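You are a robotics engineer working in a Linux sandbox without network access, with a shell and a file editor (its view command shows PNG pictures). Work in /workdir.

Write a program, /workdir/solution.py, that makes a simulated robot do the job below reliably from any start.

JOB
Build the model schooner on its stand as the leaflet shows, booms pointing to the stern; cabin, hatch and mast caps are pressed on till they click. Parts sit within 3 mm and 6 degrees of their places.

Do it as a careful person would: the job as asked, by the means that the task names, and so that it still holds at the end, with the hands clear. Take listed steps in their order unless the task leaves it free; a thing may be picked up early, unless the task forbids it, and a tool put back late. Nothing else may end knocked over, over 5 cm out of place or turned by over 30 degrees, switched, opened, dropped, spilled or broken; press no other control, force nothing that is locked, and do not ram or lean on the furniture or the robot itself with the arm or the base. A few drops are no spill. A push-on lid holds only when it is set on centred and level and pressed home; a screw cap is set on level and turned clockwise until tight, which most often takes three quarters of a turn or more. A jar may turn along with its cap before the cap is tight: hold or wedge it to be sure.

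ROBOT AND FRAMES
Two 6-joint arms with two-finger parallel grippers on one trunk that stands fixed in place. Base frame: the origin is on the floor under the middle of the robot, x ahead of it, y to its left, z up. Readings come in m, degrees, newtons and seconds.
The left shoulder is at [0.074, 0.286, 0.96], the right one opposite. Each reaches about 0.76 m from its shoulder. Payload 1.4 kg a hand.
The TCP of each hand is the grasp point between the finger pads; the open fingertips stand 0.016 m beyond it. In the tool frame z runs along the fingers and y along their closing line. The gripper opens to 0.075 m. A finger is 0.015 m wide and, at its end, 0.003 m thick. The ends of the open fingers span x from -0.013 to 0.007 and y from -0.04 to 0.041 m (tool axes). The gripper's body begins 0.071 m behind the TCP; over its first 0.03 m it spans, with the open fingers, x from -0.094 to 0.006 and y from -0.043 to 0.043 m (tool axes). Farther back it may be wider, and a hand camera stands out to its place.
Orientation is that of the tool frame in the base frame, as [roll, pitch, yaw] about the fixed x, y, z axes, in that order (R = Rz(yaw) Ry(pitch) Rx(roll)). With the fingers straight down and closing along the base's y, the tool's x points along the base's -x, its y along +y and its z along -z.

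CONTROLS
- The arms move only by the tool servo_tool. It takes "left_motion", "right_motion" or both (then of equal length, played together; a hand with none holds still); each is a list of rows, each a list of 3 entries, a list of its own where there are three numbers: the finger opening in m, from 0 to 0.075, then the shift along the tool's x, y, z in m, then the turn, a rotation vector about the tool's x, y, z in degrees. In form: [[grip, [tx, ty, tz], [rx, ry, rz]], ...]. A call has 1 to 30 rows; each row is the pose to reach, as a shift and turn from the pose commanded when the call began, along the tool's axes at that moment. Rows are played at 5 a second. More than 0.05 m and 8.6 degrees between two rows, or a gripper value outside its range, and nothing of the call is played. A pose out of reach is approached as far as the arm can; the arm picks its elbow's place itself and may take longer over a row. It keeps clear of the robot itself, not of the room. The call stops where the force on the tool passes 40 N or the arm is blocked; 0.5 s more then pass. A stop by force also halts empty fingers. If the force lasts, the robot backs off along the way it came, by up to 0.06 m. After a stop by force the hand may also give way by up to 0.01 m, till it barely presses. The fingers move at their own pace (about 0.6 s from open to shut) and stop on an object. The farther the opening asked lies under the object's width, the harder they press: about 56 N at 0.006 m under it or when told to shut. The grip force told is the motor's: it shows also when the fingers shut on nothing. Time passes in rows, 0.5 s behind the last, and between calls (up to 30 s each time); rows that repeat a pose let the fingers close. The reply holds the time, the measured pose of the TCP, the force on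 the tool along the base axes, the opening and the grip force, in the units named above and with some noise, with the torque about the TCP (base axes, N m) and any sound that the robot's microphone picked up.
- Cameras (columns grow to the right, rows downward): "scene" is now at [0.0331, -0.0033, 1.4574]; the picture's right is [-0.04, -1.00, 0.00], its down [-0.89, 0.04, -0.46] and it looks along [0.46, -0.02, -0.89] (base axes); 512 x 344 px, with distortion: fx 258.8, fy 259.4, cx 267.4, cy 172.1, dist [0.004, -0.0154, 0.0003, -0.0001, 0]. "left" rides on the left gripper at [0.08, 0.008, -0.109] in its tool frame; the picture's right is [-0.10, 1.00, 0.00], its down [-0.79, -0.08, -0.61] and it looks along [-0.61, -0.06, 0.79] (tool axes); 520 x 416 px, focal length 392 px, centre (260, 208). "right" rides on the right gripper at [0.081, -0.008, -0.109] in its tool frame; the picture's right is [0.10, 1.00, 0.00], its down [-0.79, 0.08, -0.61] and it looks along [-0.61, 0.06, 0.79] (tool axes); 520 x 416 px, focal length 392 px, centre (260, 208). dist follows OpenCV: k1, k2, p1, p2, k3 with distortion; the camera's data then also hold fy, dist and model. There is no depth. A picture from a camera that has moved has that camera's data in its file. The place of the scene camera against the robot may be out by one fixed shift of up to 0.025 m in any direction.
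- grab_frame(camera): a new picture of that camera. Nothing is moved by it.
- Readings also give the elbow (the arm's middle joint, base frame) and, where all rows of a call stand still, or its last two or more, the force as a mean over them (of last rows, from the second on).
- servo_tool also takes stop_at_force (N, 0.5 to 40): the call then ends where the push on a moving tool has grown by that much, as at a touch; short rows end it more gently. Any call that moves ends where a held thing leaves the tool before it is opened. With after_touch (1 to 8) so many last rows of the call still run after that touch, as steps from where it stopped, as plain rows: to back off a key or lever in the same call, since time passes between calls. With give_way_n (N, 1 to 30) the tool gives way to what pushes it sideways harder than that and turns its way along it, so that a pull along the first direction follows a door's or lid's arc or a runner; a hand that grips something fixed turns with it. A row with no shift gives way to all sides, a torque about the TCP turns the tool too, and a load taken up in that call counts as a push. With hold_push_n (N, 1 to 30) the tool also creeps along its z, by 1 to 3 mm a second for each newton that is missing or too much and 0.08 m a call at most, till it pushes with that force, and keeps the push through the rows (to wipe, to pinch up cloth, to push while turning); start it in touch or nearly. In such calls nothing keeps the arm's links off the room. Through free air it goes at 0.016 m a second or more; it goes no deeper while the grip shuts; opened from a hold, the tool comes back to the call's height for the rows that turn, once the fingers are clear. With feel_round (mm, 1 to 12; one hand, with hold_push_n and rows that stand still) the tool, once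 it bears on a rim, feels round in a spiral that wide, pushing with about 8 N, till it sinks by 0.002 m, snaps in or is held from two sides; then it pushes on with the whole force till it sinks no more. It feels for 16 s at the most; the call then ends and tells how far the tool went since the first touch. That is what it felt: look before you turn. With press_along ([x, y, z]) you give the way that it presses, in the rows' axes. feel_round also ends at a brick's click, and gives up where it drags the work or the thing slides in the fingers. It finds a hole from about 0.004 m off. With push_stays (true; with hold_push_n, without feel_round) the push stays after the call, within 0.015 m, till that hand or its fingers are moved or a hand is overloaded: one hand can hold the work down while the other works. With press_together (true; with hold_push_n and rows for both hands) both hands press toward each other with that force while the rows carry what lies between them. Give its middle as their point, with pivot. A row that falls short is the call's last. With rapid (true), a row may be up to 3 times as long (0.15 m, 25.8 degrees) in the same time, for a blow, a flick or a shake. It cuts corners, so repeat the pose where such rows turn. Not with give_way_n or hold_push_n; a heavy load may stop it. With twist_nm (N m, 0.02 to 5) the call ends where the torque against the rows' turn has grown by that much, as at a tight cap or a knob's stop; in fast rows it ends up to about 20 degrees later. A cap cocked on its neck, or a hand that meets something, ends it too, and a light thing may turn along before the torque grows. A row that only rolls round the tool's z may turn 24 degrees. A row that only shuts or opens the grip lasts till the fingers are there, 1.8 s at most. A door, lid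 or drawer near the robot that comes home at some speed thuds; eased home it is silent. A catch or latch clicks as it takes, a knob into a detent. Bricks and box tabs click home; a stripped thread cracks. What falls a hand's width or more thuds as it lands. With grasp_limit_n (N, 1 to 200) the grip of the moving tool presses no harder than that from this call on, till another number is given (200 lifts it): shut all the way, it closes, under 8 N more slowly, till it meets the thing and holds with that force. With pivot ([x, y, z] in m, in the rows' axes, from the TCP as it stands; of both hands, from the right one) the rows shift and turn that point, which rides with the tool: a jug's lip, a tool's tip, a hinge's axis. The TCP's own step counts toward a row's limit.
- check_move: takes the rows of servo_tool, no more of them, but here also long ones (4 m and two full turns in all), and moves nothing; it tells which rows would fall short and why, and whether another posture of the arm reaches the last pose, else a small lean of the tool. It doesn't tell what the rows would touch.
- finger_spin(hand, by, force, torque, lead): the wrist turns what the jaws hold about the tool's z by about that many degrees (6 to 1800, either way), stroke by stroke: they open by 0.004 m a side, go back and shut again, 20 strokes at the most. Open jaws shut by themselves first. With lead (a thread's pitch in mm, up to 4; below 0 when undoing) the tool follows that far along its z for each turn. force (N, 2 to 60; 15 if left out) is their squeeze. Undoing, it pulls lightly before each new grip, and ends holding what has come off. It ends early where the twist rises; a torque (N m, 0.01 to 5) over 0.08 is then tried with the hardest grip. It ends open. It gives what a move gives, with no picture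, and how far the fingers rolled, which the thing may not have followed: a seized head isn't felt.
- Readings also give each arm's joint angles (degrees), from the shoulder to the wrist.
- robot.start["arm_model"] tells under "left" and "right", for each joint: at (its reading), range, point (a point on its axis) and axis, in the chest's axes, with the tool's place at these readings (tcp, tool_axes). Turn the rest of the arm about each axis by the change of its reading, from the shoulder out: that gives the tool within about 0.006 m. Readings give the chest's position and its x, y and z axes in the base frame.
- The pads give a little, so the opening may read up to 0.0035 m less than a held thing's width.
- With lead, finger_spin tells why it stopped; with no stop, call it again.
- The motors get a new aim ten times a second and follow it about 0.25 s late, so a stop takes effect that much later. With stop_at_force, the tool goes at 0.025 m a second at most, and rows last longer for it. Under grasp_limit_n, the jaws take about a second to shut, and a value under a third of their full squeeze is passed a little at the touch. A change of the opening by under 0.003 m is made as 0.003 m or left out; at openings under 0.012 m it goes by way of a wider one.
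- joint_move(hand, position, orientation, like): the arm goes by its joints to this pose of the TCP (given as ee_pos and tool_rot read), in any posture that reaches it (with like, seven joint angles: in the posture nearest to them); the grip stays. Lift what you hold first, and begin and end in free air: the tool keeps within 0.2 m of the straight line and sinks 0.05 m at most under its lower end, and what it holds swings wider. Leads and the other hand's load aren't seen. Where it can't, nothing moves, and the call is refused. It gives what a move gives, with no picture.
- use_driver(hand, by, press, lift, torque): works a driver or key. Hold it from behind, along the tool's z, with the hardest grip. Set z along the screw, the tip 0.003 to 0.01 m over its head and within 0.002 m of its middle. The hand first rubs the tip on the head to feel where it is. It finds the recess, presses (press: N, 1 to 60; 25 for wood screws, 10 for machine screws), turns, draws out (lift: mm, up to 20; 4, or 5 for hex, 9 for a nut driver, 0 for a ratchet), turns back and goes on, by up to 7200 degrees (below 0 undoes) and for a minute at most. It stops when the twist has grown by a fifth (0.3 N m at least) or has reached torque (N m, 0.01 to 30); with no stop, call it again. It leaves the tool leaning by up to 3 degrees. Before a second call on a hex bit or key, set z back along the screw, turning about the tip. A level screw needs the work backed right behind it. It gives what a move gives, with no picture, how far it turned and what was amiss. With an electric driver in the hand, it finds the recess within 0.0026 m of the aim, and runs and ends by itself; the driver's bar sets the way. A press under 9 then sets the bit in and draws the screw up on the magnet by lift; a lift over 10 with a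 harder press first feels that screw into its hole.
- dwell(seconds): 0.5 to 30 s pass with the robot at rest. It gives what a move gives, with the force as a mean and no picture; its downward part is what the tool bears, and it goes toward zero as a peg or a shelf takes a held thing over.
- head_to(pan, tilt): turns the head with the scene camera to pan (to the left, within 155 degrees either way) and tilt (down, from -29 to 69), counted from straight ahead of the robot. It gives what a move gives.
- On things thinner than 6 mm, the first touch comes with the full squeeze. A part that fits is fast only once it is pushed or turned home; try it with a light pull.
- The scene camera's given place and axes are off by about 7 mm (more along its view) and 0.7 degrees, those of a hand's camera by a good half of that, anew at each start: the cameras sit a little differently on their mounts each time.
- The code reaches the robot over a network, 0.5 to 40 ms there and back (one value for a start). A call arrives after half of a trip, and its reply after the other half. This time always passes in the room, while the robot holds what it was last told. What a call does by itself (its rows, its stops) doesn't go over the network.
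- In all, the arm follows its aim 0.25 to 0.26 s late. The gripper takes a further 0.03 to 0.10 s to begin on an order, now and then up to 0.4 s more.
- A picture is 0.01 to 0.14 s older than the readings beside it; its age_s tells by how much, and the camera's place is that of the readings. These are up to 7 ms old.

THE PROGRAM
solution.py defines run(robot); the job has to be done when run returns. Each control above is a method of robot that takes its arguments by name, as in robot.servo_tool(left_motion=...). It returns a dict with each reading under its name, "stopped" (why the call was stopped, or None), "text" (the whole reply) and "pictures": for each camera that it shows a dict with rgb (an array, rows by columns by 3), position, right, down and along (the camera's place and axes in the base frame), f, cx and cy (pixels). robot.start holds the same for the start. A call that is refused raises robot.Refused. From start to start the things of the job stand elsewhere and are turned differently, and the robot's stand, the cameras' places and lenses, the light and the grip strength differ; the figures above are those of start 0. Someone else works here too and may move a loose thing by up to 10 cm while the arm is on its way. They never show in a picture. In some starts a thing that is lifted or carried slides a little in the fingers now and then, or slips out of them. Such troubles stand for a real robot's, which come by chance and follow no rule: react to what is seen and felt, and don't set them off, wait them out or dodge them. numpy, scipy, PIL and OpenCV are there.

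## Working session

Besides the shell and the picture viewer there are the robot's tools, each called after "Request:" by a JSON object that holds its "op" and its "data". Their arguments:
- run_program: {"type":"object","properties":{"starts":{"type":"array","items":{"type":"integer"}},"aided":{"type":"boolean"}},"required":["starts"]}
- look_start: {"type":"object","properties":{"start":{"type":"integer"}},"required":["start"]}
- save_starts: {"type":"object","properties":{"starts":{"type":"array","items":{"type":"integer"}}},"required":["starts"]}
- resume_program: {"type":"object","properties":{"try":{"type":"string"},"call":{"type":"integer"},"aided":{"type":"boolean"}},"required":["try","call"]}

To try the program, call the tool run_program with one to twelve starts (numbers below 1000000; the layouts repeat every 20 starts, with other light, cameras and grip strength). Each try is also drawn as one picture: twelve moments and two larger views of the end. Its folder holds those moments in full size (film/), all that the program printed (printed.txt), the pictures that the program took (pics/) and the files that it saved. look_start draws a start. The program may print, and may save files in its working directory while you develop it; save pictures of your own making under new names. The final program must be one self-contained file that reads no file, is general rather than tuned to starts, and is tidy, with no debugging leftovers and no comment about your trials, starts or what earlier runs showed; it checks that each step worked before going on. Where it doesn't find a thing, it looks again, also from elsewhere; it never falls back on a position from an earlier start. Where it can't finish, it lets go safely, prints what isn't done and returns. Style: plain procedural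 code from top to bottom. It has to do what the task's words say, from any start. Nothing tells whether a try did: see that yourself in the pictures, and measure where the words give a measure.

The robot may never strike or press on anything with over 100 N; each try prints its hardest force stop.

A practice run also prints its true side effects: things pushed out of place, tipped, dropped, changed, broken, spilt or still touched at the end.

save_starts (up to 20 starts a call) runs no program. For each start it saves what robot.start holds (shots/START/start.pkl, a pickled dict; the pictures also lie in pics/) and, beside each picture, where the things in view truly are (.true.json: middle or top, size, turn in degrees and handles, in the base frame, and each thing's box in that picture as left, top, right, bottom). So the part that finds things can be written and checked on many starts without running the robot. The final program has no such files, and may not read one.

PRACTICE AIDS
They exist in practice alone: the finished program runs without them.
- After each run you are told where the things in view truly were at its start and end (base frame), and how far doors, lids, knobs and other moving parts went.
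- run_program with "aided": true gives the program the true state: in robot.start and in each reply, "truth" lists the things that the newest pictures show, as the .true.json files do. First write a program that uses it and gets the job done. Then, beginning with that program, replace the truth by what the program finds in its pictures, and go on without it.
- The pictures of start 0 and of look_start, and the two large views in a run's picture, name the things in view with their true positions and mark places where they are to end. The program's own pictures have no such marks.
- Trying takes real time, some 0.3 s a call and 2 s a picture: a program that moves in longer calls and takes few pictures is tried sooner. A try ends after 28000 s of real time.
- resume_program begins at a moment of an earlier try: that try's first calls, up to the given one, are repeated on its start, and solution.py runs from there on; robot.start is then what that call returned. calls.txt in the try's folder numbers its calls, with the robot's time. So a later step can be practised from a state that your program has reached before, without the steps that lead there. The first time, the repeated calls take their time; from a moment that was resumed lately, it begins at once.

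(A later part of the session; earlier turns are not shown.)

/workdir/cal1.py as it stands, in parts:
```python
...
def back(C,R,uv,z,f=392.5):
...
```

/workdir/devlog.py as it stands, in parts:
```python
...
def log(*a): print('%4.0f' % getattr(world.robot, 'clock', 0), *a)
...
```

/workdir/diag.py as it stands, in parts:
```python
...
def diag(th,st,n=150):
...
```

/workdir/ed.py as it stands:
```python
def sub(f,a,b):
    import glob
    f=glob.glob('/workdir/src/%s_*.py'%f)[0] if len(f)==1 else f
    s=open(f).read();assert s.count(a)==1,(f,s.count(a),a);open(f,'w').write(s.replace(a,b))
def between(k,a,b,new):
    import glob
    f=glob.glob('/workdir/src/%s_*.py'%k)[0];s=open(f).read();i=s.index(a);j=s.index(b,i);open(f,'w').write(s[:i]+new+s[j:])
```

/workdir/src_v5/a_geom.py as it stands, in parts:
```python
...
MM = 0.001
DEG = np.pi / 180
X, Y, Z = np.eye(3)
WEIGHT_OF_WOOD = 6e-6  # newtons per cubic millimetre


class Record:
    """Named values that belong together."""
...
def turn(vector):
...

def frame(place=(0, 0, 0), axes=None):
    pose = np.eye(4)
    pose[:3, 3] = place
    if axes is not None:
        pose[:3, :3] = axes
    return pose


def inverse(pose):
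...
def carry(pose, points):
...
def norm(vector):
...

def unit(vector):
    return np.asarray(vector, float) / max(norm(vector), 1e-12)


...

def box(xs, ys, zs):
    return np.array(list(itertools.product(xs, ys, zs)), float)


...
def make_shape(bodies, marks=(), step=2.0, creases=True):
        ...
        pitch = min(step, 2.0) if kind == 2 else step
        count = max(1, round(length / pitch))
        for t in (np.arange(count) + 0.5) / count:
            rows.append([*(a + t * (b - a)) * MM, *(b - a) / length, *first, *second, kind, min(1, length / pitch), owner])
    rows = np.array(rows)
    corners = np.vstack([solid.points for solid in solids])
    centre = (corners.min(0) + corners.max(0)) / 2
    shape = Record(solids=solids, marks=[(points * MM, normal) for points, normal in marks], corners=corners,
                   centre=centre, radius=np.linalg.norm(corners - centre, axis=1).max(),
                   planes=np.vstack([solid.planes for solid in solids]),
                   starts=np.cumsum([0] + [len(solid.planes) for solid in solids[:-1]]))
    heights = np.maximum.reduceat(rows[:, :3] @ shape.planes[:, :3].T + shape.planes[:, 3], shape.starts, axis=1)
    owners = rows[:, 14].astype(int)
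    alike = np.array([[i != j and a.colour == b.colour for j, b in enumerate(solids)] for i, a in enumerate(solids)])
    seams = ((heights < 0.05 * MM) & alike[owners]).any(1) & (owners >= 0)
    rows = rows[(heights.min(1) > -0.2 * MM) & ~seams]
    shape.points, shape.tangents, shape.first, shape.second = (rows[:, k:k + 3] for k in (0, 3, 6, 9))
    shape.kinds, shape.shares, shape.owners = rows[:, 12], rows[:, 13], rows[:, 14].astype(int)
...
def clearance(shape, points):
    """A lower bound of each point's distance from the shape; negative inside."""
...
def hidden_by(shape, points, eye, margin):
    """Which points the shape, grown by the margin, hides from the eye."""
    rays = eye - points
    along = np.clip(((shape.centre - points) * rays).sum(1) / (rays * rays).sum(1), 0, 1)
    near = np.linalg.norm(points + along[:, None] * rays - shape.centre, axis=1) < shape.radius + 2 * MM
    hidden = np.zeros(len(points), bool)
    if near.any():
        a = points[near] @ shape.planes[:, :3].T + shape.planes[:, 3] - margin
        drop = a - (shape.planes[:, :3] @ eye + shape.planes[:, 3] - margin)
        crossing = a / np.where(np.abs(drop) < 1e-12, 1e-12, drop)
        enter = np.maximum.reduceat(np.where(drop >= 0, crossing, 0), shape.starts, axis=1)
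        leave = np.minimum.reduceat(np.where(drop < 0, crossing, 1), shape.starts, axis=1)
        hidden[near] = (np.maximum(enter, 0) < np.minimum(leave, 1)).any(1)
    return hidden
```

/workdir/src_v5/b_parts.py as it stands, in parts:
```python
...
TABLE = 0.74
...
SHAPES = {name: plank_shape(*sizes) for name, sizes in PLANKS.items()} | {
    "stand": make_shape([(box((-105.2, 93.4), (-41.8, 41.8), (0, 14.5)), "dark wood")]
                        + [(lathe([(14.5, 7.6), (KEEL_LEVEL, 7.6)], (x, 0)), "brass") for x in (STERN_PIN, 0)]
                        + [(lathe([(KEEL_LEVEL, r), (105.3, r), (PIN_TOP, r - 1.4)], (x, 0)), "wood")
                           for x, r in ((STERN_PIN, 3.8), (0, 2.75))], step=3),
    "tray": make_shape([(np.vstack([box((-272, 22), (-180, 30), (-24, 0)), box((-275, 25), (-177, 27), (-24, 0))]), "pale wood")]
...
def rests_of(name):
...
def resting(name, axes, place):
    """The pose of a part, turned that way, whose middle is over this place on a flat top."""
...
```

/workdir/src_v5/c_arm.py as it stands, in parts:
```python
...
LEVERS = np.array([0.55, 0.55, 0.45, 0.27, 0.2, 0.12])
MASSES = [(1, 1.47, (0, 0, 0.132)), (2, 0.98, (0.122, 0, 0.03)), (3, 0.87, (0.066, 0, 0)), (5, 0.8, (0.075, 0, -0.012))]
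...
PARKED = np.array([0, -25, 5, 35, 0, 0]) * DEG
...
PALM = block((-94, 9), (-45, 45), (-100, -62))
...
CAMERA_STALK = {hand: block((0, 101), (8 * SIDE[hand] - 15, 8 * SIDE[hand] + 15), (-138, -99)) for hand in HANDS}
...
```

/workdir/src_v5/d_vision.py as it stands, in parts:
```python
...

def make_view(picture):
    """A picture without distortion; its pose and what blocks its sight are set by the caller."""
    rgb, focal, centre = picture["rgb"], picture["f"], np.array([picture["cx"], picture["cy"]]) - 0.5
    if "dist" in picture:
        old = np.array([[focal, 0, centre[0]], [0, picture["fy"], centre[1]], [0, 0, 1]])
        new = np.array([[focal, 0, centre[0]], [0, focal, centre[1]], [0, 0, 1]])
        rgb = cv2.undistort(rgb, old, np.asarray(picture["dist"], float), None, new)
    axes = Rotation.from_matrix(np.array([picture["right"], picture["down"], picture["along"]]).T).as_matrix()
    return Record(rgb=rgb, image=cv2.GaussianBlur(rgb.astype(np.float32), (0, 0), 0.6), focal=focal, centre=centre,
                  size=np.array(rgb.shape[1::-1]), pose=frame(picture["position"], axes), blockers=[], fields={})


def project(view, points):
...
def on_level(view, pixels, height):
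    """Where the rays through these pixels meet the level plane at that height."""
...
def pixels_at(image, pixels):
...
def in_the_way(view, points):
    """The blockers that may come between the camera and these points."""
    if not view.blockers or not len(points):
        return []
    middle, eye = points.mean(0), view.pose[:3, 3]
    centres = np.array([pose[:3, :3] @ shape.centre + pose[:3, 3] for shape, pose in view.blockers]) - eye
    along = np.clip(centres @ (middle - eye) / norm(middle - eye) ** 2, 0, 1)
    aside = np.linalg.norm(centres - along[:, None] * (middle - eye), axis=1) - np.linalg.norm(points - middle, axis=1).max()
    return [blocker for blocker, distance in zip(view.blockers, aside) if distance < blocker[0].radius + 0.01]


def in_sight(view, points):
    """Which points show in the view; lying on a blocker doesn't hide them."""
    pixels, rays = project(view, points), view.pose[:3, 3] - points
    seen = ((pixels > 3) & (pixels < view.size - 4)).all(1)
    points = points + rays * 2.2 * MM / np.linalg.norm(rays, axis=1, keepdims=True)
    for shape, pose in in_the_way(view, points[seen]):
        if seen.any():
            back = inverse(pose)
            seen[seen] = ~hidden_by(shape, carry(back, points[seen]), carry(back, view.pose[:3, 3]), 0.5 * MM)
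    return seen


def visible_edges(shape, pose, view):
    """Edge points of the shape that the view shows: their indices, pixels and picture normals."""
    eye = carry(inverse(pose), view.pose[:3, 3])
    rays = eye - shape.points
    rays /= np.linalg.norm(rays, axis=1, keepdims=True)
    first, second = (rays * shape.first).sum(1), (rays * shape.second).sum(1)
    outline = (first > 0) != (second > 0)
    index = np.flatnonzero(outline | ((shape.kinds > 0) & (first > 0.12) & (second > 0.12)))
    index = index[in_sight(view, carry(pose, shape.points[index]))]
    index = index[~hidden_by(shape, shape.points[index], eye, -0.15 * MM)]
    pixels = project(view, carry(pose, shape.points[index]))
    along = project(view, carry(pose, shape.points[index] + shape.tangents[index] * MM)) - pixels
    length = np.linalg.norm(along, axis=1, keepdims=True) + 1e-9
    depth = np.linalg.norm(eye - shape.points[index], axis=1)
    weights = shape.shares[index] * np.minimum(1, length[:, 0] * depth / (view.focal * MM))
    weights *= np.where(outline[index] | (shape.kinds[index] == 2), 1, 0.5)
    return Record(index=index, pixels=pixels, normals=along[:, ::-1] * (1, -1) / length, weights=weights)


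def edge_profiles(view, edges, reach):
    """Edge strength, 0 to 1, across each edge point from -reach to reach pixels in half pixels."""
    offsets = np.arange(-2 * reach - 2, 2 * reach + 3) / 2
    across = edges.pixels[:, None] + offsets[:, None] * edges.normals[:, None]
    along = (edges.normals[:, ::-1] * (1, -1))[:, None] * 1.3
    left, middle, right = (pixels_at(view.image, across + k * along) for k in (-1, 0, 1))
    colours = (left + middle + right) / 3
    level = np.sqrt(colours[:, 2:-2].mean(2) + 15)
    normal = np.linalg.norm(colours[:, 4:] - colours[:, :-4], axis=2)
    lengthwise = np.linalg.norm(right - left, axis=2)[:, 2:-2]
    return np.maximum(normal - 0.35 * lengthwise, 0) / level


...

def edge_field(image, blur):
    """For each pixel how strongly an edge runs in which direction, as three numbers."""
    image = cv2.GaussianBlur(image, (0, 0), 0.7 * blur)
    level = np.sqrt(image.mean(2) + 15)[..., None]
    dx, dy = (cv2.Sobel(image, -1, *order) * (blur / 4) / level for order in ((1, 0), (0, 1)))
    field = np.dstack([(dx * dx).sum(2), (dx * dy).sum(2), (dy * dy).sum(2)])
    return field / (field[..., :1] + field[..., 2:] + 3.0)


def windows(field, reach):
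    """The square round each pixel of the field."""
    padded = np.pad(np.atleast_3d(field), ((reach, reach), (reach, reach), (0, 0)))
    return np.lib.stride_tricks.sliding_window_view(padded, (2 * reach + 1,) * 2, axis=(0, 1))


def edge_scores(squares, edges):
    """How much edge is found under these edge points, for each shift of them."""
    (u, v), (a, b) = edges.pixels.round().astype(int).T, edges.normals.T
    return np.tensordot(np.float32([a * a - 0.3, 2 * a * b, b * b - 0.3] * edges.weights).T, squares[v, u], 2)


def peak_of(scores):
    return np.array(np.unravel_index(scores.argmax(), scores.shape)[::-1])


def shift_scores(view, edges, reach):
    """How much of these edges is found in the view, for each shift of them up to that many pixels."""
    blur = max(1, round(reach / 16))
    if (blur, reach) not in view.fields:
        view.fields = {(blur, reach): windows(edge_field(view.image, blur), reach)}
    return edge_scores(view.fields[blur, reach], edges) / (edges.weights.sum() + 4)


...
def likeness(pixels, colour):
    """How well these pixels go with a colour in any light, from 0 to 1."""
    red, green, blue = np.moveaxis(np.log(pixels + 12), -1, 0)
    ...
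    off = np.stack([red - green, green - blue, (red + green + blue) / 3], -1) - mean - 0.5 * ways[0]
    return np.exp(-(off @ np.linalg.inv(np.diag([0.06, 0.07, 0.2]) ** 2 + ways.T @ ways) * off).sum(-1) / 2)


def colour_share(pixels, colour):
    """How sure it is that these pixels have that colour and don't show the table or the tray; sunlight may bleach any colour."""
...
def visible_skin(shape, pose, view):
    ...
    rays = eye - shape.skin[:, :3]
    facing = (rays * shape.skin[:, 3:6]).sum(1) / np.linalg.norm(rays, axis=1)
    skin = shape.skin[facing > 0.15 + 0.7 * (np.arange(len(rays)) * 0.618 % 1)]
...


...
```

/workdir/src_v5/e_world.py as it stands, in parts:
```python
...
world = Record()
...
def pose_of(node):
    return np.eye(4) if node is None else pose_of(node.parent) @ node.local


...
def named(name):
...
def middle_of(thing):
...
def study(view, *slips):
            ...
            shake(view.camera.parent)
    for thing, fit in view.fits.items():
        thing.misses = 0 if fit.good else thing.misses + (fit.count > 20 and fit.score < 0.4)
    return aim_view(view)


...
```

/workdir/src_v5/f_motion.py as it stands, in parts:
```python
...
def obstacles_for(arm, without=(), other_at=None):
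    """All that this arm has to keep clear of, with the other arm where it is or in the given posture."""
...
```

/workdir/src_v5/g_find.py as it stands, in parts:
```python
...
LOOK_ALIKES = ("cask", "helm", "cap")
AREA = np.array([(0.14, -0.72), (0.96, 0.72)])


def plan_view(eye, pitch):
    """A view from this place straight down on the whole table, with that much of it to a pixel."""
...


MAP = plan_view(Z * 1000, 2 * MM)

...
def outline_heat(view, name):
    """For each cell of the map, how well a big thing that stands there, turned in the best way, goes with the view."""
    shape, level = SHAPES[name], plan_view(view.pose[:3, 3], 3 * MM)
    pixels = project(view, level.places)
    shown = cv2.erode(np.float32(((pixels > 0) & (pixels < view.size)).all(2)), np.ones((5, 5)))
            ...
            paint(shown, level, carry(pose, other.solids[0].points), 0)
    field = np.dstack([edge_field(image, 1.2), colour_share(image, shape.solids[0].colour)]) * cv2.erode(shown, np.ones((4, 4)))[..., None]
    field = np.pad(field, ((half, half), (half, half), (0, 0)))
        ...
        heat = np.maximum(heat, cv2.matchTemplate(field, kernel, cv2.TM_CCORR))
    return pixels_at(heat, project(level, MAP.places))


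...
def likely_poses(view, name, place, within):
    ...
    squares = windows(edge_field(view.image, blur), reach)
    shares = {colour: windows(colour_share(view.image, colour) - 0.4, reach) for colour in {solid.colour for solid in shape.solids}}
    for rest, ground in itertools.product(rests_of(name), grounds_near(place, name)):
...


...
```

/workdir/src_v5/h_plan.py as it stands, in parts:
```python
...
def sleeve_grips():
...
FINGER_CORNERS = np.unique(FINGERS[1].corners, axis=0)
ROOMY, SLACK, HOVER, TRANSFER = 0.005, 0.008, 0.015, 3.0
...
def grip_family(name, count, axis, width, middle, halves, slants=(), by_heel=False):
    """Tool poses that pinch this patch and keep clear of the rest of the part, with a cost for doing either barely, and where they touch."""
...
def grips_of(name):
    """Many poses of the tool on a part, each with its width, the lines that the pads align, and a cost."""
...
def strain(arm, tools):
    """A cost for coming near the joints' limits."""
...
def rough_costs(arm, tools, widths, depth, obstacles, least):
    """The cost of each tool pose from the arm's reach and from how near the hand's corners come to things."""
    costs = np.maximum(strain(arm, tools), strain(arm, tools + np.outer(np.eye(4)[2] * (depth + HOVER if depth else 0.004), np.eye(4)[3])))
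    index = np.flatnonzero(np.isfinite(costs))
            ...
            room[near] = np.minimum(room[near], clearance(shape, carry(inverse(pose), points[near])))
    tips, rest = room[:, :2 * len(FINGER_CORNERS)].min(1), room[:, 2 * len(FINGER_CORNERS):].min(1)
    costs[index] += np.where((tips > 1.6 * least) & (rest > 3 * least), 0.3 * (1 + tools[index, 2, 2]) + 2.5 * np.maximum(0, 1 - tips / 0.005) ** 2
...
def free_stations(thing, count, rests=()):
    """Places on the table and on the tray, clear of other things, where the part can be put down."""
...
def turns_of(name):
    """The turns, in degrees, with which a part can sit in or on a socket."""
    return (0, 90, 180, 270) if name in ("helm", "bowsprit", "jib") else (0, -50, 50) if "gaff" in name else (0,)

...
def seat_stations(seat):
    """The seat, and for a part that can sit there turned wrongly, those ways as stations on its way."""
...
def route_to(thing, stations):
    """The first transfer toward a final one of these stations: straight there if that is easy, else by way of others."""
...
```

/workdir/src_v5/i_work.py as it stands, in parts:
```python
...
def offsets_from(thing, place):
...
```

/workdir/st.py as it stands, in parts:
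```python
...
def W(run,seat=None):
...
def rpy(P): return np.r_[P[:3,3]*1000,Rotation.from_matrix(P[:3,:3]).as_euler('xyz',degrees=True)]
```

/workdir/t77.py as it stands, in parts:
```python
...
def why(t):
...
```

```bash
cd /workdir; cat > e_tmp.py <<'EOF'
from ed import *
sub('a','''def frame(place=(0, 0, 0), axes=None):
    pose = np.eye(4)
''','''def frame(place=(0, 0, 0), axes=None):
    pose = ORIGIN.copy()
''')
sub('a','X, Y, Z = np.eye(3)\n','X, Y, Z = np.eye(3)\nORIGIN = np.eye(4)\n')
sub('a','''def unit(vector):''','''def dots(one, two):
    return np.einsum("...i,...i", one, two)


def lengths(vectors):
    return np.sqrt(dots(vectors, vectors))


def unit(vector):''')
sub('a','''                   centre=centre, radius=np.linalg.norm(corners - centre, axis=1).max(),
''','''                   centre=centre, radius=lengths(corners - centre).max(), bounds=box(*zip(corners.min(0) - MM, corners.max(0) + MM), [1]),
''')
sub('a','''    along = np.clip(((shape.centre - points) * rays).sum(1) / (rays * rays).sum(1), 0, 1)
    near = np.linalg.norm(points + along[:, None] * rays - shape.centre, axis=1) < shape.radius + 2 * MM
''','''    along = (dots(shape.centre - points, rays) / dots(rays, rays)).clip(0, 1)
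    near = lengths(points + along[:, None] * rays - shape.centre) < shape.radius + 2 * MM
''')
sub('a','''        a = points[near] @ shape.planes[:, :3].T + shape.planes[:, 3] - margin
        drop = a - (shape.planes[:, :3] @ eye + shape.planes[:, 3] - margin)
        crossing = a / np.where(np.abs(drop) < 1e-12, 1e-12, drop)
        enter = np.maximum.reduceat(np.where(drop >= 0, crossing, 0), shape.starts, axis=1)
        leave = np.minimum.reduceat(np.where(drop < 0, crossing, 1), shape.starts, axis=1)
        hidden[near] = (np.maximum(enter, 0) < np.minimum(leave, 1)).any(1)
''','''        of_points = np.float32(shape.planes[:, :3] @ points[near].T + (shape.planes[:, 3:] - margin))
        of_eye = np.float32(shape.planes[:, :3] @ eye + shape.planes[:, 3] - margin)[:, None]
        whole = abs(of_points - of_eye) + 1e-12
        outside = [np.maximum.reduceat(np.maximum(height, 0) / whole, shape.starts) for height in (of_points, of_eye)]
        hidden[near] = (outside[0] + outside[1] < 1).any(0)
''')
between('d','''    middle, eye = points.mean(0), view.pose[:3, 3]''','''def in_sight''','''    back = inverse(view.pose)[:3]
    x, y, depth = back[:, :3] @ points.T + back[:, 3:]
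    x, y = x / depth, y / depth
    sides = np.array([(1, 0, -x.min()), (-1, 0, x.max()), (0, 1, -y.min()), (0, -1, y.max()), (0, 0, -1)]) @ back
    sides[4, 3] += depth.max()
    inside = np.array([shape.bounds @ pose.T for shape, pose in view.blockers]) @ sides.T > 0
    return itertools.compress(view.blockers, inside.any(1).all(1))


''')
sub('d','''    seen = ((pixels > 3) & (pixels < view.size - 4)).all(1)
    points = points + rays * 2.2 * MM / np.linalg.norm(rays, axis=1, keepdims=True)
''','''    seen = np.logical_and(*((pixels > 3) & (pixels < view.size - 4)).T)
    points = points + rays * (2.2 * MM / lengths(rays))[:, None]
''')
sub('d','''    rays /= np.linalg.norm(rays, axis=1, keepdims=True)
    first, second = (rays * shape.first).sum(1), (rays * shape.second).sum(1)
''','''    depths = lengths(rays)
    first, second = dots(rays, shape.first) / depths, dots(rays, shape.second) / depths
''')
sub('d','''    length = np.linalg.norm(along, axis=1, keepdims=True) + 1e-9
    depth = np.linalg.norm(eye - shape.points[index], axis=1)
    weights = shape.shares[index] * np.minimum(1, length[:, 0] * depth / (view.focal * MM))
''','''    length = lengths(along) + 1e-9
    weights = shape.shares[index] * np.minimum(1, length * depths[index] / (view.focal * MM))
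''')
sub('d','normals=along[:, ::-1] * (1, -1) / length,','normals=along[:, ::-1] * (1, -1) / length[:, None],')
sub('d','''    level = np.sqrt(colours[:, 2:-2].mean(2) + 15)
    normal = np.linalg.norm(colours[:, 4:] - colours[:, :-4], axis=2)
    lengthwise = np.linalg.norm(right - left, axis=2)[:, 2:-2]
    return np.maximum(normal - 0.35 * lengthwise, 0) / level
''','''    normal, lengthwise = lengths(colours[:, 4:] - colours[:, :-4]), lengths(right - left)[:, 2:-2]
    return np.maximum(normal - 0.35 * lengthwise, 0) / np.sqrt(colours[:, 2:-2] @ GREY + 15)
''')
sub('d','''def make_view(picture):''','''GREY = np.full(3, 1 / 3, np.float32)


def make_view(picture):''')
between('d','def edge_field','def peak_of','''def edge_field(image, blur):
    """For each pixel how strongly an edge runs in which direction, as three layers."""
    image = cv2.GaussianBlur(image, (0, 0), 0.7 * blur)
    dx, dy = (cv2.Sobel(image, -1, *order, scale=blur / 4) for order in ((1, 0), (0, 1)))
    field = np.array([dots(dx, dx), dots(dx, dy), dots(dy, dy)])
    return field / (field[0] + field[2] + 3 * (image @ GREY + 15))


def windows(layers, reach):
    """The square round each pixel of each layer."""
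    padded = np.pad(layers, ((0, 0), (reach, reach), (reach, reach)))
    return np.moveaxis(np.lib.stride_tricks.sliding_window_view(padded, (2 * reach + 1,) * 2, axis=(1, 2)), 0, 2)


def edge_scores(squares, edges):
    """How much edge is found under these edge points, for each shift of them."""
    (u, v), (a, b) = edges.pixels.round().astype(int).T, edges.normals.T
    return np.tensordot(np.float32([a * a - 0.3, 2 * a * b, b * b - 0.3] * edges.weights).T, squares[v, u], 2)


''')
sub('d','''    if (blur, reach) not in view.fields:
        view.fields = {(blur, reach): windows(edge_field(view.image, blur), reach)}
    return edge_scores(view.fields[blur, reach], edges) / (edges.weights.sum() + 4)
''','''    if blur not in view.fields:
        view.fields[blur] = windows(edge_field(view.image, blur), 16 * blur + 8)
    middle = slice(16 * blur + 8 - reach, 16 * blur + 9 + reach)
    return edge_scores(view.fields[blur][..., middle, middle], edges) / (edges.weights.sum() + 4)
''')
sub('d','''    return np.exp(-(off @ np.linalg.inv(np.diag([0.06, 0.07, 0.2]) ** 2 + ways.T @ ways) * off).sum(-1) / 2)''','''    return np.exp(-dots(off @ np.linalg.inv(np.diag([0.06, 0.07, 0.2]) ** 2 + ways.T @ ways), off) / 2)''')
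sub('d','''    facing = (rays * shape.skin[:, 3:6]).sum(1) / np.linalg.norm(rays, axis=1)''','''    facing = dots(rays, shape.skin[:, 3:6]) / lengths(rays)''')
sub('e','''    for thing, fit in view.fits.items():
        thing.misses = 0 if fit.good''','''    view.fields = {}
    for thing, fit in view.fits.items():
        thing.misses = 0 if fit.good''')
sub('e','return np.eye(4) if node is None else pose_of','return ORIGIN if node is None else pose_of')
sub('g','windows(colour_share(view.image, colour) - 0.4, reach)','windows([colour_share(view.image, colour) - 0.4], reach)')
between('g','def plan_view','MAP = ','''def plan_view(eye, pitch, area):
    """A view from this place straight down on an area of the table, with that much of it to a pixel."""
    view = Record(pose=frame(eye, np.diag([1, -1, -1])), focal=(eye[2] - TABLE) / pitch, blockers=[], pitch=pitch,
                  centre=np.array([eye[0] - area[0, 0], area[1, 1] - eye[1]]) / pitch, size=(np.ptp(area, axis=0) / pitch).astype(int))
    view.places = on_level(view, np.dstack(np.meshgrid(*map(np.arange, view.size))), TABLE)
    return view


''')
sub('g','MAP = plan_view(Z * 1000, 2 * MM)','MAP = plan_view(Z * 1000, 2 * MM, np.array([(0.14, -0.72), (0.96, 0.72)]))')
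sub('g','AREA = np.array([(0.14, -0.72), (0.96, 0.72)])\n','')
sub('g','''    shape, level = SHAPES[name], plan_view(view.pose[:3, 3], 3 * MM)
''','''    pixels = project(view, MAP.places)
    area = np.vstack([MAP.places[((pixels > 0) & (pixels < view.size)).all(2)], view.pose[:3, 3]])[:, :2]
    shape, level = SHAPES[name], plan_view(view.pose[:3, 3], 3 * MM, np.array([area.min(0) - 0.03, area.max(0) + 0.03]))
''')
sub('g','field = np.dstack([edge_field(image, 1.2), colour_share','field = np.dstack([*edge_field(image, 1.2), colour_share')
sub('g','''    return pixels_at(heat, project(level, MAP.places))''','''    return pixels_at(np.pad(heat, 1), project(level, MAP.places) + 1)''')
EOF
python e_tmp.py; grep -n "np.linalg.norm\|\.sum(-\?[12])" src/*.py | cut -c1-190
```

```text
src/a_geom.py:42:    size, cosine = np.linalg.norm(sine), (np.trace(matrix) - 1) / 2
src/a_geom.py:92:    return float(np.linalg.norm(vector))
src/a_geom.py:155:    areas = np.linalg.norm(np.cross(triangles[:, 1] - triangles[:, 0], triangles[:, 2] - triangles[:, 0]), axis=1)
src/c_arm.py:55:    torques = sum((np.arange(6) <= link) * (np.cross(carry(poses[link], centre) - points, -9.81 * mass * Z) * axes).sum(1)
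src/d_vision.py:105:    rate = np.column_stack([normals, -(normals * local[:, :2]).sum(1) / local[:, 2]]) * (view.focal / local[:, 2:])
src/d_vision.py:122:            gaps = places - ((project(view, carry(pose, points)) - edges.pixels) * edges.normals).sum(1)[:, None]
src/e_world.py:219:    outward = (edges.pixels * edges.normals).sum(1)
src/e_world.py:242:    unlikely = (pixels @ np.linalg.inv(shifts @ shifts.T + 4 * np.eye(2)) * pixels).sum(2)
src/e_world.py:263:    reach = int(min(3 * np.linalg.norm(moves, axis=1).max() + 2, 80))
src/f_motion.py:87:    return np.linalg.norm((one - two) * LEVERS, axis=-1)
src/f_motion.py:323:            amounts.append(edges.weights @ np.exp(-np.linalg.norm(carry(pose, thing.shape.points[edges.index]) - target, axis=1) / 0.06))
src/g_find.py:49:    distance = np.linalg.norm(rays, axis=-1)
src/g_find.py:237:        reachable = np.linalg.norm(places - arm.parent.local[:3, 3], axis=2) < 0.8
src/h_plan.py:48:    lacking = (SHAPES[name].corners @ ups.T).min(0) + margins - (tips * ups[:, None]).sum(2).min(1)
src/h_plan.py:70:    shares = touch.sum(1) / np.percentile(touch.sum(1), 80)
src/h_plan.py:96:    return np.where(spare.min(-1) > DEG, (np.maximum(0, 1 - spare / (20 * DEG)) ** 2).sum(-1), np.inf)
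src/h_plan.py:102:    tips, pitch = tools[..., :3, 3] + tools[..., :3, 2] * 0.012, q[..., 1:4].sum(-1)
src/h_plan.py:105:    out, aside = ((tips - root) * ahead).sum(-1), np.cross(ahead, tips - root)[..., 2]
src/h_plan.py:421:        tools, slants = fingertips_on(tops[(np.linalg.norm((tops - spot)[:, :2], axis=1) - 3 * tops[:, 2]).argmin()], 62, 25)
src/h_plan.py:452:    tools[:, :3, 3] = point - (tips * lowness).sum(2) / lowness.sum(2)
src/i_work.py:213:    return np.linalg.norm(offsets_from(thing, place)[:, :2], axis=1).max()
src/j_main.py:292:    costs = (((sites - (0.42, 0, -95)) / scale) ** 2).sum(1) + 1.5 * (np.arange(len(sites)) > 0)
src/j_main.py:293:    costs += sum(0.7 * np.exp(-(((sites - tried) / scale) ** 2).sum(1)) for tried in world.tried[2:])
```

```bash
cd /workdir; cat > e_tmp.py <<'EOF'
from ed import *
sub('a','''def box(xs, ys, zs):
    return np.array(list(itertools.product(xs, ys, zs)), float)''','''def box(*sides):
    return np.array(list(itertools.product(*sides)), float)''')
sub('a','size, cosine = np.linalg.norm(sine),','size, cosine = norm(sine),')
sub('a','return float(np.linalg.norm(vector))','return math.sqrt(np.vdot(vector, vector))')
sub('a','areas = np.linalg.norm(np.cross(triangles[:, 1] - triangles[:, 0], triangles[:, 2] - triangles[:, 0]), axis=1)','areas = lengths(np.cross(triangles[:, 1] - triangles[:, 0], triangles[:, 2] - triangles[:, 0]))')
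sub('c','''    torques = sum((np.arange(6) <= link) * (np.cross(carry(poses[link], centre) - points, -9.81 * mass * Z) * axes).sum(1)
                  for link, mass, centre in MASSES)
''','''    across = np.cross(axes, 9.81 * Z)
    torques = sum((np.arange(6) <= link) * mass * dots(carry(poses[link], centre) - points, across) for link, mass, centre in MASSES)
''')
sub('d','-(normals * local[:, :2]).sum(1) / local[:, 2]','-dots(normals, local[:, :2]) / local[:, 2]')
sub('d','((project(view, carry(pose, points)) - edges.pixels) * edges.normals).sum(1)[:, None]','dots(project(view, carry(pose, points)) - edges.pixels, edges.normals)[:, None]')
sub('e','(edges.pixels * edges.normals).sum(1)','dots(edges.pixels, edges.normals)')
sub('e','(pixels @ np.linalg.inv(shifts @ shifts.T + 4 * np.eye(2)) * pixels).sum(2)','dots(pixels @ np.linalg.inv(shifts @ shifts.T + 4 * np.eye(2)), pixels)')
sub('e','np.linalg.norm(moves, axis=1).max()','lengths(moves).max()')
sub('f','np.linalg.norm((one - two) * LEVERS, axis=-1)','lengths((one - two) * LEVERS)')
sub('f','np.linalg.norm(carry(pose, thing.shape.points[edges.index]) - target, axis=1)','lengths(carry(pose, thing.shape.points[edges.index]) - target)')
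sub('g','np.linalg.norm(rays, axis=-1)','lengths(rays)')
sub('g','np.linalg.norm(places - arm.parent.local[:3, 3], axis=2)','lengths(places - arm.parent.local[:3, 3])')
sub('h','(tips * ups[:, None]).sum(2).min(1)','dots(tips, ups[:, None]).min(1)')
sub('h','((tips - root) * ahead).sum(-1)','dots(tips - root, ahead)')
sub('h','np.linalg.norm((tops - spot)[:, :2], axis=1)','lengths((tops - spot)[:, :2])')
sub('i','np.linalg.norm(offsets_from(thing, place)[:, :2], axis=1).max()','lengths(offsets_from(thing, place)[:, :2]).max()')
sub('j','(((sites - (0.42, 0, -95)) / scale) ** 2).sum(1)','lengths((sites - (0.42, 0, -95)) / scale) ** 2')
sub('j','np.exp(-(((sites - tried) / scale) ** 2).sum(1))','np.exp(-lengths((sites - tried) / scale) ** 2)')
between('h','    costs = np.maximum(strain(arm, tools), strain(arm, tools + np.outer','    tips, rest = room','''    costs = strain(arm, tools)
    index = np.flatnonzero(np.isfinite(costs))
    costs[index] = np.maximum(costs[index], strain(arm, frame(Z * (depth + HOVER if depth else 0.004)) @ tools[index]))
    finger = FINGER_CORNERS + Y * (widths[index, None, None] + SLACK) / 2
    body = np.tile(np.vstack([PALM.corners, CAMERA_STALK[arm.name].corners]), (len(index), 1, 1))
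    points = np.hstack([finger, finger * (1, -1, 1), body]) @ tools[index, :3, :3].transpose(0, 2, 1) + tools[index, None, :3, 3]
    room, (x, y, z) = points[..., 2] - TABLE, np.moveaxis(points, 2, 0).copy()
    for (shape, pose), low, high in zip(obstacles.bodies, obstacles.low - ROOMY, obstacles.high + ROOMY):
        if len(index) and (np.maximum(low - tools[0, :3, 3], tools[0, :3, 3] - high) < 0.2).all():
            near = (x > low[0]) & (x < high[0]) & (y > low[1]) & (y < high[1]) & (z > low[2]) & (z < high[2])
            if near.any():
                near &= room.min(1, keepdims=True) > least
                room[near] = np.minimum(room[near], clearance(shape, carry(inverse(pose), points[near])))
''')
EOF
python e_tmp.py; export OMP_NUM_THREADS=1 OPENBLAS_NUM_THREADS=1
cat > t87.py <<'EOF'
import glob,pickle,time,json,cv2,numpy as np
def load(d):
    g={};exec(compile(''.join(open(f).read() for f in sorted(glob.glob('/workdir/%s/*.py'%d))),d,'exec'),g);g['log']=lambda *a:0
    class U(pickle.Unpickler):
        def persistent_load(s,k): return g['Record'] if k=='Record' else None if k=='robot' else g['PLATFORM'] if k=='PLATFORM' else g['SHAPES'][k]
    vars(g['world']).update(dict(sought=[])|U(open(glob.glob('/workdir/runs/017_start188/state_helm_*')[0],'rb')).load())
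    return g
k=int(glob.glob('/workdir/runs/017_start188/state_helm_*')[0].split('_')[-1][:-4])
L=pickle.load(open('/workdir/runs/017_start188/log.pkl','rb'));n=L[k]['pic'];print(k,n,L[k]['call'],L[k]['kw'])
P=sorted((f for f in glob.glob('/workdir/runs/017_start188/pics/*.png') if '/000' not in f),key=lambda f:int(f.split('/')[-1].split('_')[0]))
for d in('src_v5','src'):
    g=load(d);w=g['world'];arm=w.arms[L[k]['kw']['camera']]
    f=min(P[n-3:n+6],key=lambda f:np.linalg.norm(np.array(json.load(open(f[:-3]+'json'))['position'])-g['pose_of'](arm.camera)[:3,3]));j=json.load(open(f[:-3]+'json'));j['rgb']=cv2.imread(f)[...,::-1].copy()
    v=g['make_view'](j);v.camera=arm.camera;g['aim_view'](v);g['shake'](arm)
    t=time.time();g['study'](v,*g['ship_slips']());print(d,'study',round(time.time()-t,2),[(a.name[:4],round(b.score,3),round(b.count)) for a,b in v.fits.items()])
    t=time.time();h=g['outline_heat'](v,'tray');print('heat',round(time.time()-t,2),h.max(),g['peak_of'](h))
    t=time.time();th=g['named']('hatch')[0];s=g['sightings'](v,'hatch',g['middle_of'](th),.015);print('sight',round(time.time()-t,2),s[0].merit)
    t=time.time();r=g['route_to'](g['named']('helm')[0],g['seat_stations']('helm'));print('route',round(time.time()-t,2),r and r.value)
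    t=time.time();r=g['best_view'](arm,[th],g['middle_of'](th),.25);print('view',round(time.time()-t,2),r)
EOF
python t87.py 2>&1 | sed 's/np.float64//g' | cut -c1-400
```

```text
602 215 grab_frame {'camera': 'left'}
src_v5 study 1.41 [('mast', (0.868), 122), ('bows', (0.895), 150), ('jib', (0.733), 117), ('mast', (0.953), 119), ('tray', (1.019), 74), ('deck', (1.025), 97), ('hatc', (0.823), 82), ('cabi', (1.11), 32)]
heat 0.62 0.1520138 [282 483]
sight 0.93 30.733220950466027
route 3.46 None
view 0.24 [-0.14300708  0.54899671 -0.12708322  0.88656918 -0.43637531 -1.04269213]
src study 0.75 [('mast', (0.868), 122), ('bows', (0.895), 150), ('jib', (0.733), 117), ('mast', (0.953), 119), ('tray', (1.019), 74), ('deck', (1.025), 97), ('hatc', (0.823), 82), ('cabi', (1.11), 32)]
heat 0.53 0.15170363 [285 500]
sight 0.58 30.73321931911381
route 1.65 None
view 0.14 [-0.14300708  0.54899671 -0.12708322  0.88656918 -0.43637531 -1.04269213]
```

```bash
cd /workdir; cat > e_tmp.py <<'EOF'
from ed import *
between('h','def sleeve_grips','# closing axis','''def sleeve_grips():
    """A gaff is gripped by its sleeve; where it lies flat, the fingertips only just get round that."""
    return [(turn(Z * angle * DEG) @ Y, 13.7, turn(Z * angle * DEG) @ (2 * (abs(angle) > 60), 0, 42), (0, 0, 34), abs(angle) / 40 + 3 * (abs(angle) > 60))
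            for angle in (0, -25, 25, -45, 45, -68, 68)]


''')
EOF
python e_tmp.py; export OMP_NUM_THREADS=1 OPENBLAS_NUM_THREADS=1; ls runs/017_start190/state*; grep -n "gaff" runs/017_start190/printed.txt | grep -v "#" | tail -40 | cut -c1-170; cat t77.py
```

```text
runs/017_start190/state_blue_plank_408.pkl
runs/017_start190/state_bowsprit_600.pkl
runs/017_start190/state_cabin_480.pkl
runs/017_start190/state_deck_450.pkl
runs/017_start190/state_fore_cap_1052.pkl
runs/017_start190/state_foremast_790.pkl
runs/017_start190/state_hatch_521.pkl
runs/017_start190/state_helm_559.pkl
runs/017_start190/state_jib_942.pkl
runs/017_start190/state_keel_111.pkl
runs/017_start190/state_large_gaff_827.pkl
runs/017_start190/state_main_cap_975.pkl
runs/017_start190/state_main_mast_751.pkl
runs/017_start190/state_port_cask_679.pkl
runs/017_start190/state_red_plank_260.pkl
runs/017_start190/state_small_gaff_856.pkl
runs/017_start190/state_starboard_cask_715.pkl
runs/017_start190/state_white_plank_298.pkl
runs/017_start190/state_yellow_plank_372.pkl
895:Trouble: 'large gaff'
900:    if go_to_see([parts["large gaff"], parts["jib"]], middle, 0.34, [view.pose[:3, 3] for view in views], arms=[arm]):
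902:KeyError: 'large gaff'
904:Trouble: 'large gaff'
909:    if go_to_see([parts["large gaff"], parts["jib"]], middle, 0.34, [view.pose[:3, 3] for view in views], arms=[arm]):
911:KeyError: 'large gaff'
913:Trouble: 'large gaff'
918:    if go_to_see([parts["large gaff"], parts["jib"]], middle, 0.34, [view.pose[:3, 3] for view in views], arms=[arm]):
920:KeyError: 'large gaff'
922:Trouble: 'large gaff'
927:    if go_to_see([parts["large gaff"], parts["jib"]], middle, 0.34, [view.pose[:3, 3] for view in views], arms=[arm]):
929:KeyError: 'large gaff'
931:Trouble: 'large gaff'
936:    if go_to_see([parts["large gaff"], parts["jib"]], middle, 0.34, [view.pose[:3, 3] for view in views], arms=[arm]):
938:KeyError: 'large gaff'
940:Trouble: 'large gaff'
945:    if go_to_see([parts["large gaff"], parts["jib"]], middle, 0.34, [view.pose[:3, 3] for view in views], arms=[arm]):
947:KeyError: 'large gaff'
949:Trouble: 'large gaff'
954:    if go_to_see([parts["large gaff"], parts["jib"]], middle, 0.34, [view.pose[:3, 3] for view in views], arms=[arm]):
956:KeyError: 'large gaff'
958:Trouble: 'large gaff'
963:    if go_to_see([parts["large gaff"], parts["jib"]], middle, 0.34, [view.pose[:3, 3] for view in views], arms=[arm]):
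965:KeyError: 'large gaff'
967:Trouble: 'large gaff'
972:    if go_to_see([parts["large gaff"], parts["jib"]], middle, 0.34, [view.pose[:3, 3] for view in views], arms=[arm]):
974:KeyError: 'large gaff'
976:Trouble: 'large gaff'
981:    if go_to_see([parts["large gaff"], parts["jib"]], middle, 0.34, [view.pose[:3, 3] for view in views], arms=[arm]):
983:KeyError: 'large gaff'
985:Trouble: 'large gaff'
990:    if go_to_see([parts["large gaff"], parts["jib"]], middle, 0.34, [view.pose[:3, 3] for view in views], arms=[arm]):
992:KeyError: 'large gaff'
994:Trouble: 'large gaff'
999:    if go_to_see([parts["large gaff"], parts["jib"]], middle, 0.34, [view.pose[:3, 3] for view in views], arms=[arm]):
1001:KeyError: 'large gaff'
1003:Trouble: 'large gaff'
1008:    if go_to_see([parts["large gaff"], parts["jib"]], middle, 0.34, [view.pose[:3, 3] for view in views], arms=[arm]):
1010:KeyError: 'large gaff'
1013:Not done: large gaff
from st import *
def why(t):
    g=grips_of(t.name);P=pose_of(t);d=t.socket.depth if t.socket else 0
    print(t.name,rpy(P),d,'tray',rpy(pose_of(named('tray')[0])),'leaflet',rpy(pose_of(named('leaflet')[0])),'site',rpy(world.site))
    for a in world.arms.values():
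        T=P@g.poses;r=np.isfinite(strain(a,T));out=[int(r.sum())]
        c=rough_costs(a,T,g.widths,d,boxed([([PLATFORM],0)]),MM);out.append(int(np.isfinite(c).sum()))
        for k,b in [*world.fixtures.items(),*[(o.name,(o.shape,pose_of(o))) for o in world.things if o is not t]]:
            n=int(np.isfinite(rough_costs(a,T,g.widths,d,boxed([([b],0)]),MM)).sum())
            if n<out[1]: out.append((k,n))
        print(a.name,out,int(np.isfinite(rough_costs(a,T,g.widths,d,obstacles_for(a,[t],PARKED),MM)).sum()))
if __name__=='__main__':
    W('v/dry/%s.pkl'%sys.argv[1]);why([t for t in named(sys.argv[2]) if t not in world.fitted.values()][0])
```

```bash
cd /workdir; export OMP_NUM_THREADS=1 OPENBLAS_NUM_THREADS=1; cat > t88.py <<'EOF'
from t77 import *
W('017_start190','small_gaff');t=named('large gaff')[0];why(t)
def desc(t,p): return p and (p.arm.name,'legs',len(p.way),round(p.value,1),round(p.width*1000,1))
print(desc(t,route_to(t,seat_stations('large gaff'))))
for name,seat,st in (('large gaff','large gaff','large_gaff'),('small gaff','small gaff','small_gaff'),('jib','jib','jib'),('mast','foremast','foremast')):
  for run in ('017_start188','017_start198'):
    W(run,st);t=[x for x in named(name) if x not in world.fitted.values()][0];t.socket=None;t.local=pose_of(t);t.parent=None
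    rs=[r for r in rests_of(name) if r[2,2]<.9];out=[]
    for pl in free_stations(t,6,rs):
        t.local=pl.local;t0=time.time();p=route_to(t,seat_stations(seat));out.append((tuple((middle_of(t)*1000).astype(int).tolist()),desc(t,p)))
    print(name,run,*out,sep='\n   ')
EOF
python t88.py 2>&1 | sed 's/np.float[0-9]*//g'| cut -c1-200
```

```text
large gaff [ 537.  -199.9  746.3  -90.1   -3.7 -157.9] 0 tray [ 512.2 -330.5  763.9   -0.1    0.1   -3.7] leaflet [683.4 -66.  740.2   0.    0.   -0.5] site [415.1  -7.5 740.6  -0.2   0.  -93.6]
left [276, 0] 0
right [1022, 16] 16
('right', 'legs', 1, (11.0), (13.7))
large gaff
   017_start188
   ((320, 22, 744), None)
   ((312, 123, 744), None)
   ((418, 454, 744), ('left', 'legs', 4, (39.1), (13.7)))
   ((324, 87, 744), None)
   ((429, 478, 744), None)
   ((398, 468, 744), None)
large gaff
   017_start198
   ((566, 226, 744), None)
   ((528, -193, 744), None)
   ((353, 211, 744), None)
   ((511, 325, 744), None)
   ((577, 60, 744), None)
   ((489, 242, 744), None)
small gaff
   017_start188
   ((332, -1, 745), None)
   ((406, 489, 745), None)
   ((333, 14, 745), None)
   ((579, 318, 745), None)
   ((467, 353, 745), ('left', 'legs', 2, (23.5), (13.7)))
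   ((549, 398, 745), None)
small gaff
   017_start198
   ((535, 230, 745), None)
   ((511, 271, 745), ('left', 'legs', 4, (39.0), (13.7)))
   ((336, 239, 745), ('left', 'legs', 4, (39.8), (13.7)))
   ((403, 212, 745), None)
   ((532, 251, 745), ('left', 'legs', 1, (11.2), (13.7)))
   ((470, 315, 745), ('left', 'legs', 2, (22.4), (13.7)))
jib
   017_start188
   ((350, 428, 744), ('left', 'legs', 3, (15.9), (10.8)))
   ((292, 46, 744), ('right', 'legs', 2, (11.2), (10.8)))
   ((555, 391, 744), ('left', 'legs', 3, (16.7), (10.8)))
   ((397, 445, 744), ('left', 'legs', 2, (13.1), (10.8)))
   ((577, 373, 744), ('left', 'legs', 1, (9.3), (10.8)))
   ((405, 414, 744), ('left', 'legs', 2, (14.0), (10.8)))
jib
   017_start198
   ((475, -378, 768), ('right', 'legs', 4, (27.1), (10.8)))
   ((525, 355, 744), ('left', 'legs', 3, (21.8), (10.8)))
   ((330, 323, 744), ('left', 'legs', 3, (21.9), (10.8)))
   ((547, -150, 744), ('right', 'legs', 2, (14.8), (10.8)))
   ((404, 337, 744), ('left', 'legs', 2, (13.0), (10.8)))
   ((344, 250, 744), ('left', 'legs', 1, (8.3), (10.8)))
mast
   017_start188
   ((283, 469, 745), ('left', 'legs', 1, (5.3), (7.5)))
   ((354, 449, 745), ('left', 'legs', 1, (5.3), (7.5)))
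   ((430, 429, 745), ('left', 'legs', 1, (5.3), (7.5)))
   ((563, 261, 745), ('left', 'legs', 1, (6.5), (7.5)))
   ((337, -201, 769), ('right', 'legs', 1, (5.2), (7.5)))
   ((273, 53, 745), ('left', 'legs', 1, (5.3), (7.5)))
mast
   017_start198
   ((426, 297, 745), ('left', 'legs', 1, (6.1), (7.5)))
   ((518, 202, 745), ('left', 'legs', 1, (5.6), (7.5)))
   ((469, 292, 745), ('left', 'legs', 1, (5.5), (7.5)))
   ((512, 265, 745), ('left', 'legs', 1, (5.4), (7.5)))
   ((439, 208, 745), ('left', 'legs', 1, (6.1), (7.5)))
   ((468, 246, 745), ('left', 'legs', 1, (5.4), (7.5)))
```

```bash
cd /workdir; export OMP_NUM_THREADS=1 OPENBLAS_NUM_THREADS=1; python - <<'EOF'
from ed import *
sub('h','(0, -50, 50) if "gaff"','(0, -50, 50, -130, 130, 180) if "gaff"')
EOF
cat > t88.py <<'EOF'
from t77 import *
def desc(t,p): return p and (p.arm.name,'legs',[round(w.depth*1000) for w in p.way],round(p.value,1))
g=grips_of('large gaff');k=g.costs>4.5;k&=abs(g.poses[:,0,1])>.9;print(len(k),k.sum(),np.histogram(np.degrees(np.arcsin(g.poses[k,2,2])),np.arange(-90,91,15))[0],np.percentile(g.costs[k],[5,50,95]))
for name,seat,st in (('large gaff','large gaff','large_gaff'),('small gaff','small gaff','small_gaff')):
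  for run in ('017_start188','017_start198'):
    W(run,st);t=[x for x in named(name) if x not in world.fitted.values()][0];t.socket=None;t.local=pose_of(t);t.parent=None
    rs=[r for r in rests_of(name) if r[2,2]<.9];out=[];g=grips_of(name)
    for pl in free_stations(t,6,rs):
        t.local=pl.local;t0=time.time();p=route_to(t,seat_stations(seat))
        n=[int(np.isfinite(rough_costs(a,t.local@g.poses,g.widths,0,obstacles_for(a,[t],PARKED),MM)).sum()) for a in world.arms.values()]
        out.append((rpy(t.local).astype(int).tolist(),n,desc(t,p)))
    print(name,run,*out,sep='\n   ')
EOF
python t88.py 2>&1 | sed 's/np.float[0-9]*//g'| cut -c1-200
```

```text
4342 737 [33 71 77 67 63 99 76 62 66 32 58 33] [4.8 5.4 7. ]
large gaff
   017_start188
   ([254, 30, 746, 90, -2, 121], [12, 4], ('left', 'legs', [0, 27, 0, 100], (40.1)))
   ([343, 182, 746, 90, -3, 10], [1, 0], None)
   ([357, 427, 746, 90, -2, 151], [12, 0], ('left', 'legs', [0, 0, 0, 100], (39.1)))
   ([338, 22, 746, -90, -2, -26], [3, 0], None)
   ([468, 424, 746, -90, -2, -2], [0, 0], None)
   ([441, 520, 746, -89, -2, 102], [8, 0], None)
large gaff
   017_start198
   ([602, 170, 746, 90, -3, -108], [4, 0], None)
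   ([573, -243, 746, 90, -2, -99], [0, 6], None)
   ([396, 262, 746, 90, -3, -1], [11, 0], None)
   ([575, 306, 746, -90, -3, 35], [0, 0], None)
   ([545, 119, 746, -90, -2, 170], [9, 0], None)
   ([533, 292, 746, -90, -2, 100], [10, 0], None)
small gaff
   017_start188
   ([279, -14, 746, 90, -4, 132], [27, 16], ('right', 'legs', [100, 100], (16.8)))
   ([393, 435, 746, 90, -3, -165], [32, 0], ('left', 'legs', [100, 27, 100], (21.8)))
   ([379, -14, 746, 89, -4, -93], [7, 15], ('left', 'legs', [0, 100, 100], (30.5)))
   ([605, 270, 746, -90, -3, 0], [0, 0], None)
   ([464, 298, 746, -90, -3, -31], [5, 0], ('left', 'legs', [0, 100], (23.5)))
   ([548, 343, 746, -90, -3, -28], [0, 0], None)
small gaff
   017_start198
   ([589, 231, 746, 90, -4, -60], [0, 0], None)
   ([460, 291, 746, 90, -3, 96], [13, 0], ('left', 'legs', [100, 100], (19.2)))
   ([304, 283, 746, 89, -3, 65], [17, 0], ('left', 'legs', [100, 100], (19.0)))
   ([357, 181, 746, -90, -3, -84], [15, 0], None)
   ([480, 236, 746, -90, -3, -102], [9, 0], ('left', 'legs', [100], (11.2)))
   ([467, 260, 746, -90, -4, -31], [17, 0], ('left', 'legs', [0, 100], (22.8)))
```

```bash
cd /workdir; export OMP_NUM_THREADS=1 OPENBLAS_NUM_THREADS=1; cat > t89.py <<'EOF'
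from st import *
n='large gaff';P=resting(n,rests_of(n)[1],np.zeros(3))
for a in (68,72,76,80):
  for off in (2,3):
    R=turn(Z*a*DEG);G,c,_=grip_family(n,2600,R@Y,13.7,R@(off,0,42),(0,0,34))
    T=P@G;f=FINGER_CORNERS+Y*(.0137+SLACK)/2;f=np.vstack([f,f*(1,-1,1)]);z=(f@T[:,:3,:3].transpose(0,2,1)+T[:,None,:3,3])[...,2].min(1)
    k=z>1.6*MM
    tip=(box((-5,7),(0,),(16,))*MM@G[:,:3,:3].transpose(0,2,1)+G[:,None,:3,3])@(R@X);d=-tip.min(1)*1000
    print(a,off,len(G),k.sum(),'depth',np.percentile(d[k],[5,50,95]),'slant',np.histogram(np.degrees(np.arcsin(G[k,2,2])),np.arange(-75,76,15))[0],np.percentile(c[k],[5,50,95]))
EOF
python t89.py
```

```text
68 2 390 23 depth [-0.6  0.1  0.7] slant [ 0  0  0  0 14  7  0  0  0  0] [1.4 2.  2.7]
68 3 451 88 depth [-1.2  0.1  0.8] slant [ 7  2  4  6 31 14  5  3  1  8] [0.9 1.9 2.3]
72 2 388 84 depth [-0.3  1.   1.7] slant [ 5  1  4  7 27 14  6  4  1  7] [0.9 1.9 2.4]
72 3 467 179 depth [-1.1  0.5  1.6] slant [11  7 10 16 43 26 20 17  5 12] [0.6 1.7 2.6]
76 2 417 165 depth [-0.1  1.5  2.4] slant [10  7  9 13 42 22 20 14  5 11] [0.6 1.7 2.3]
76 3 486 260 depth [-1.   1.1  2.4] slant [17 10 18 24 50 34 34 23 12 17] [0.5 1.4 2.2]
80 2 434 257 depth [0.1 2.2 3.3] slant [16 10 22 22 49 34 36 19 17 20] [0.5 1.4 2.4]
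80 3 493 326 depth [-0.8  1.9  3.2] slant [19 14 30 30 51 39 40 30 24 25] [0.4 1.2 2.2]
```

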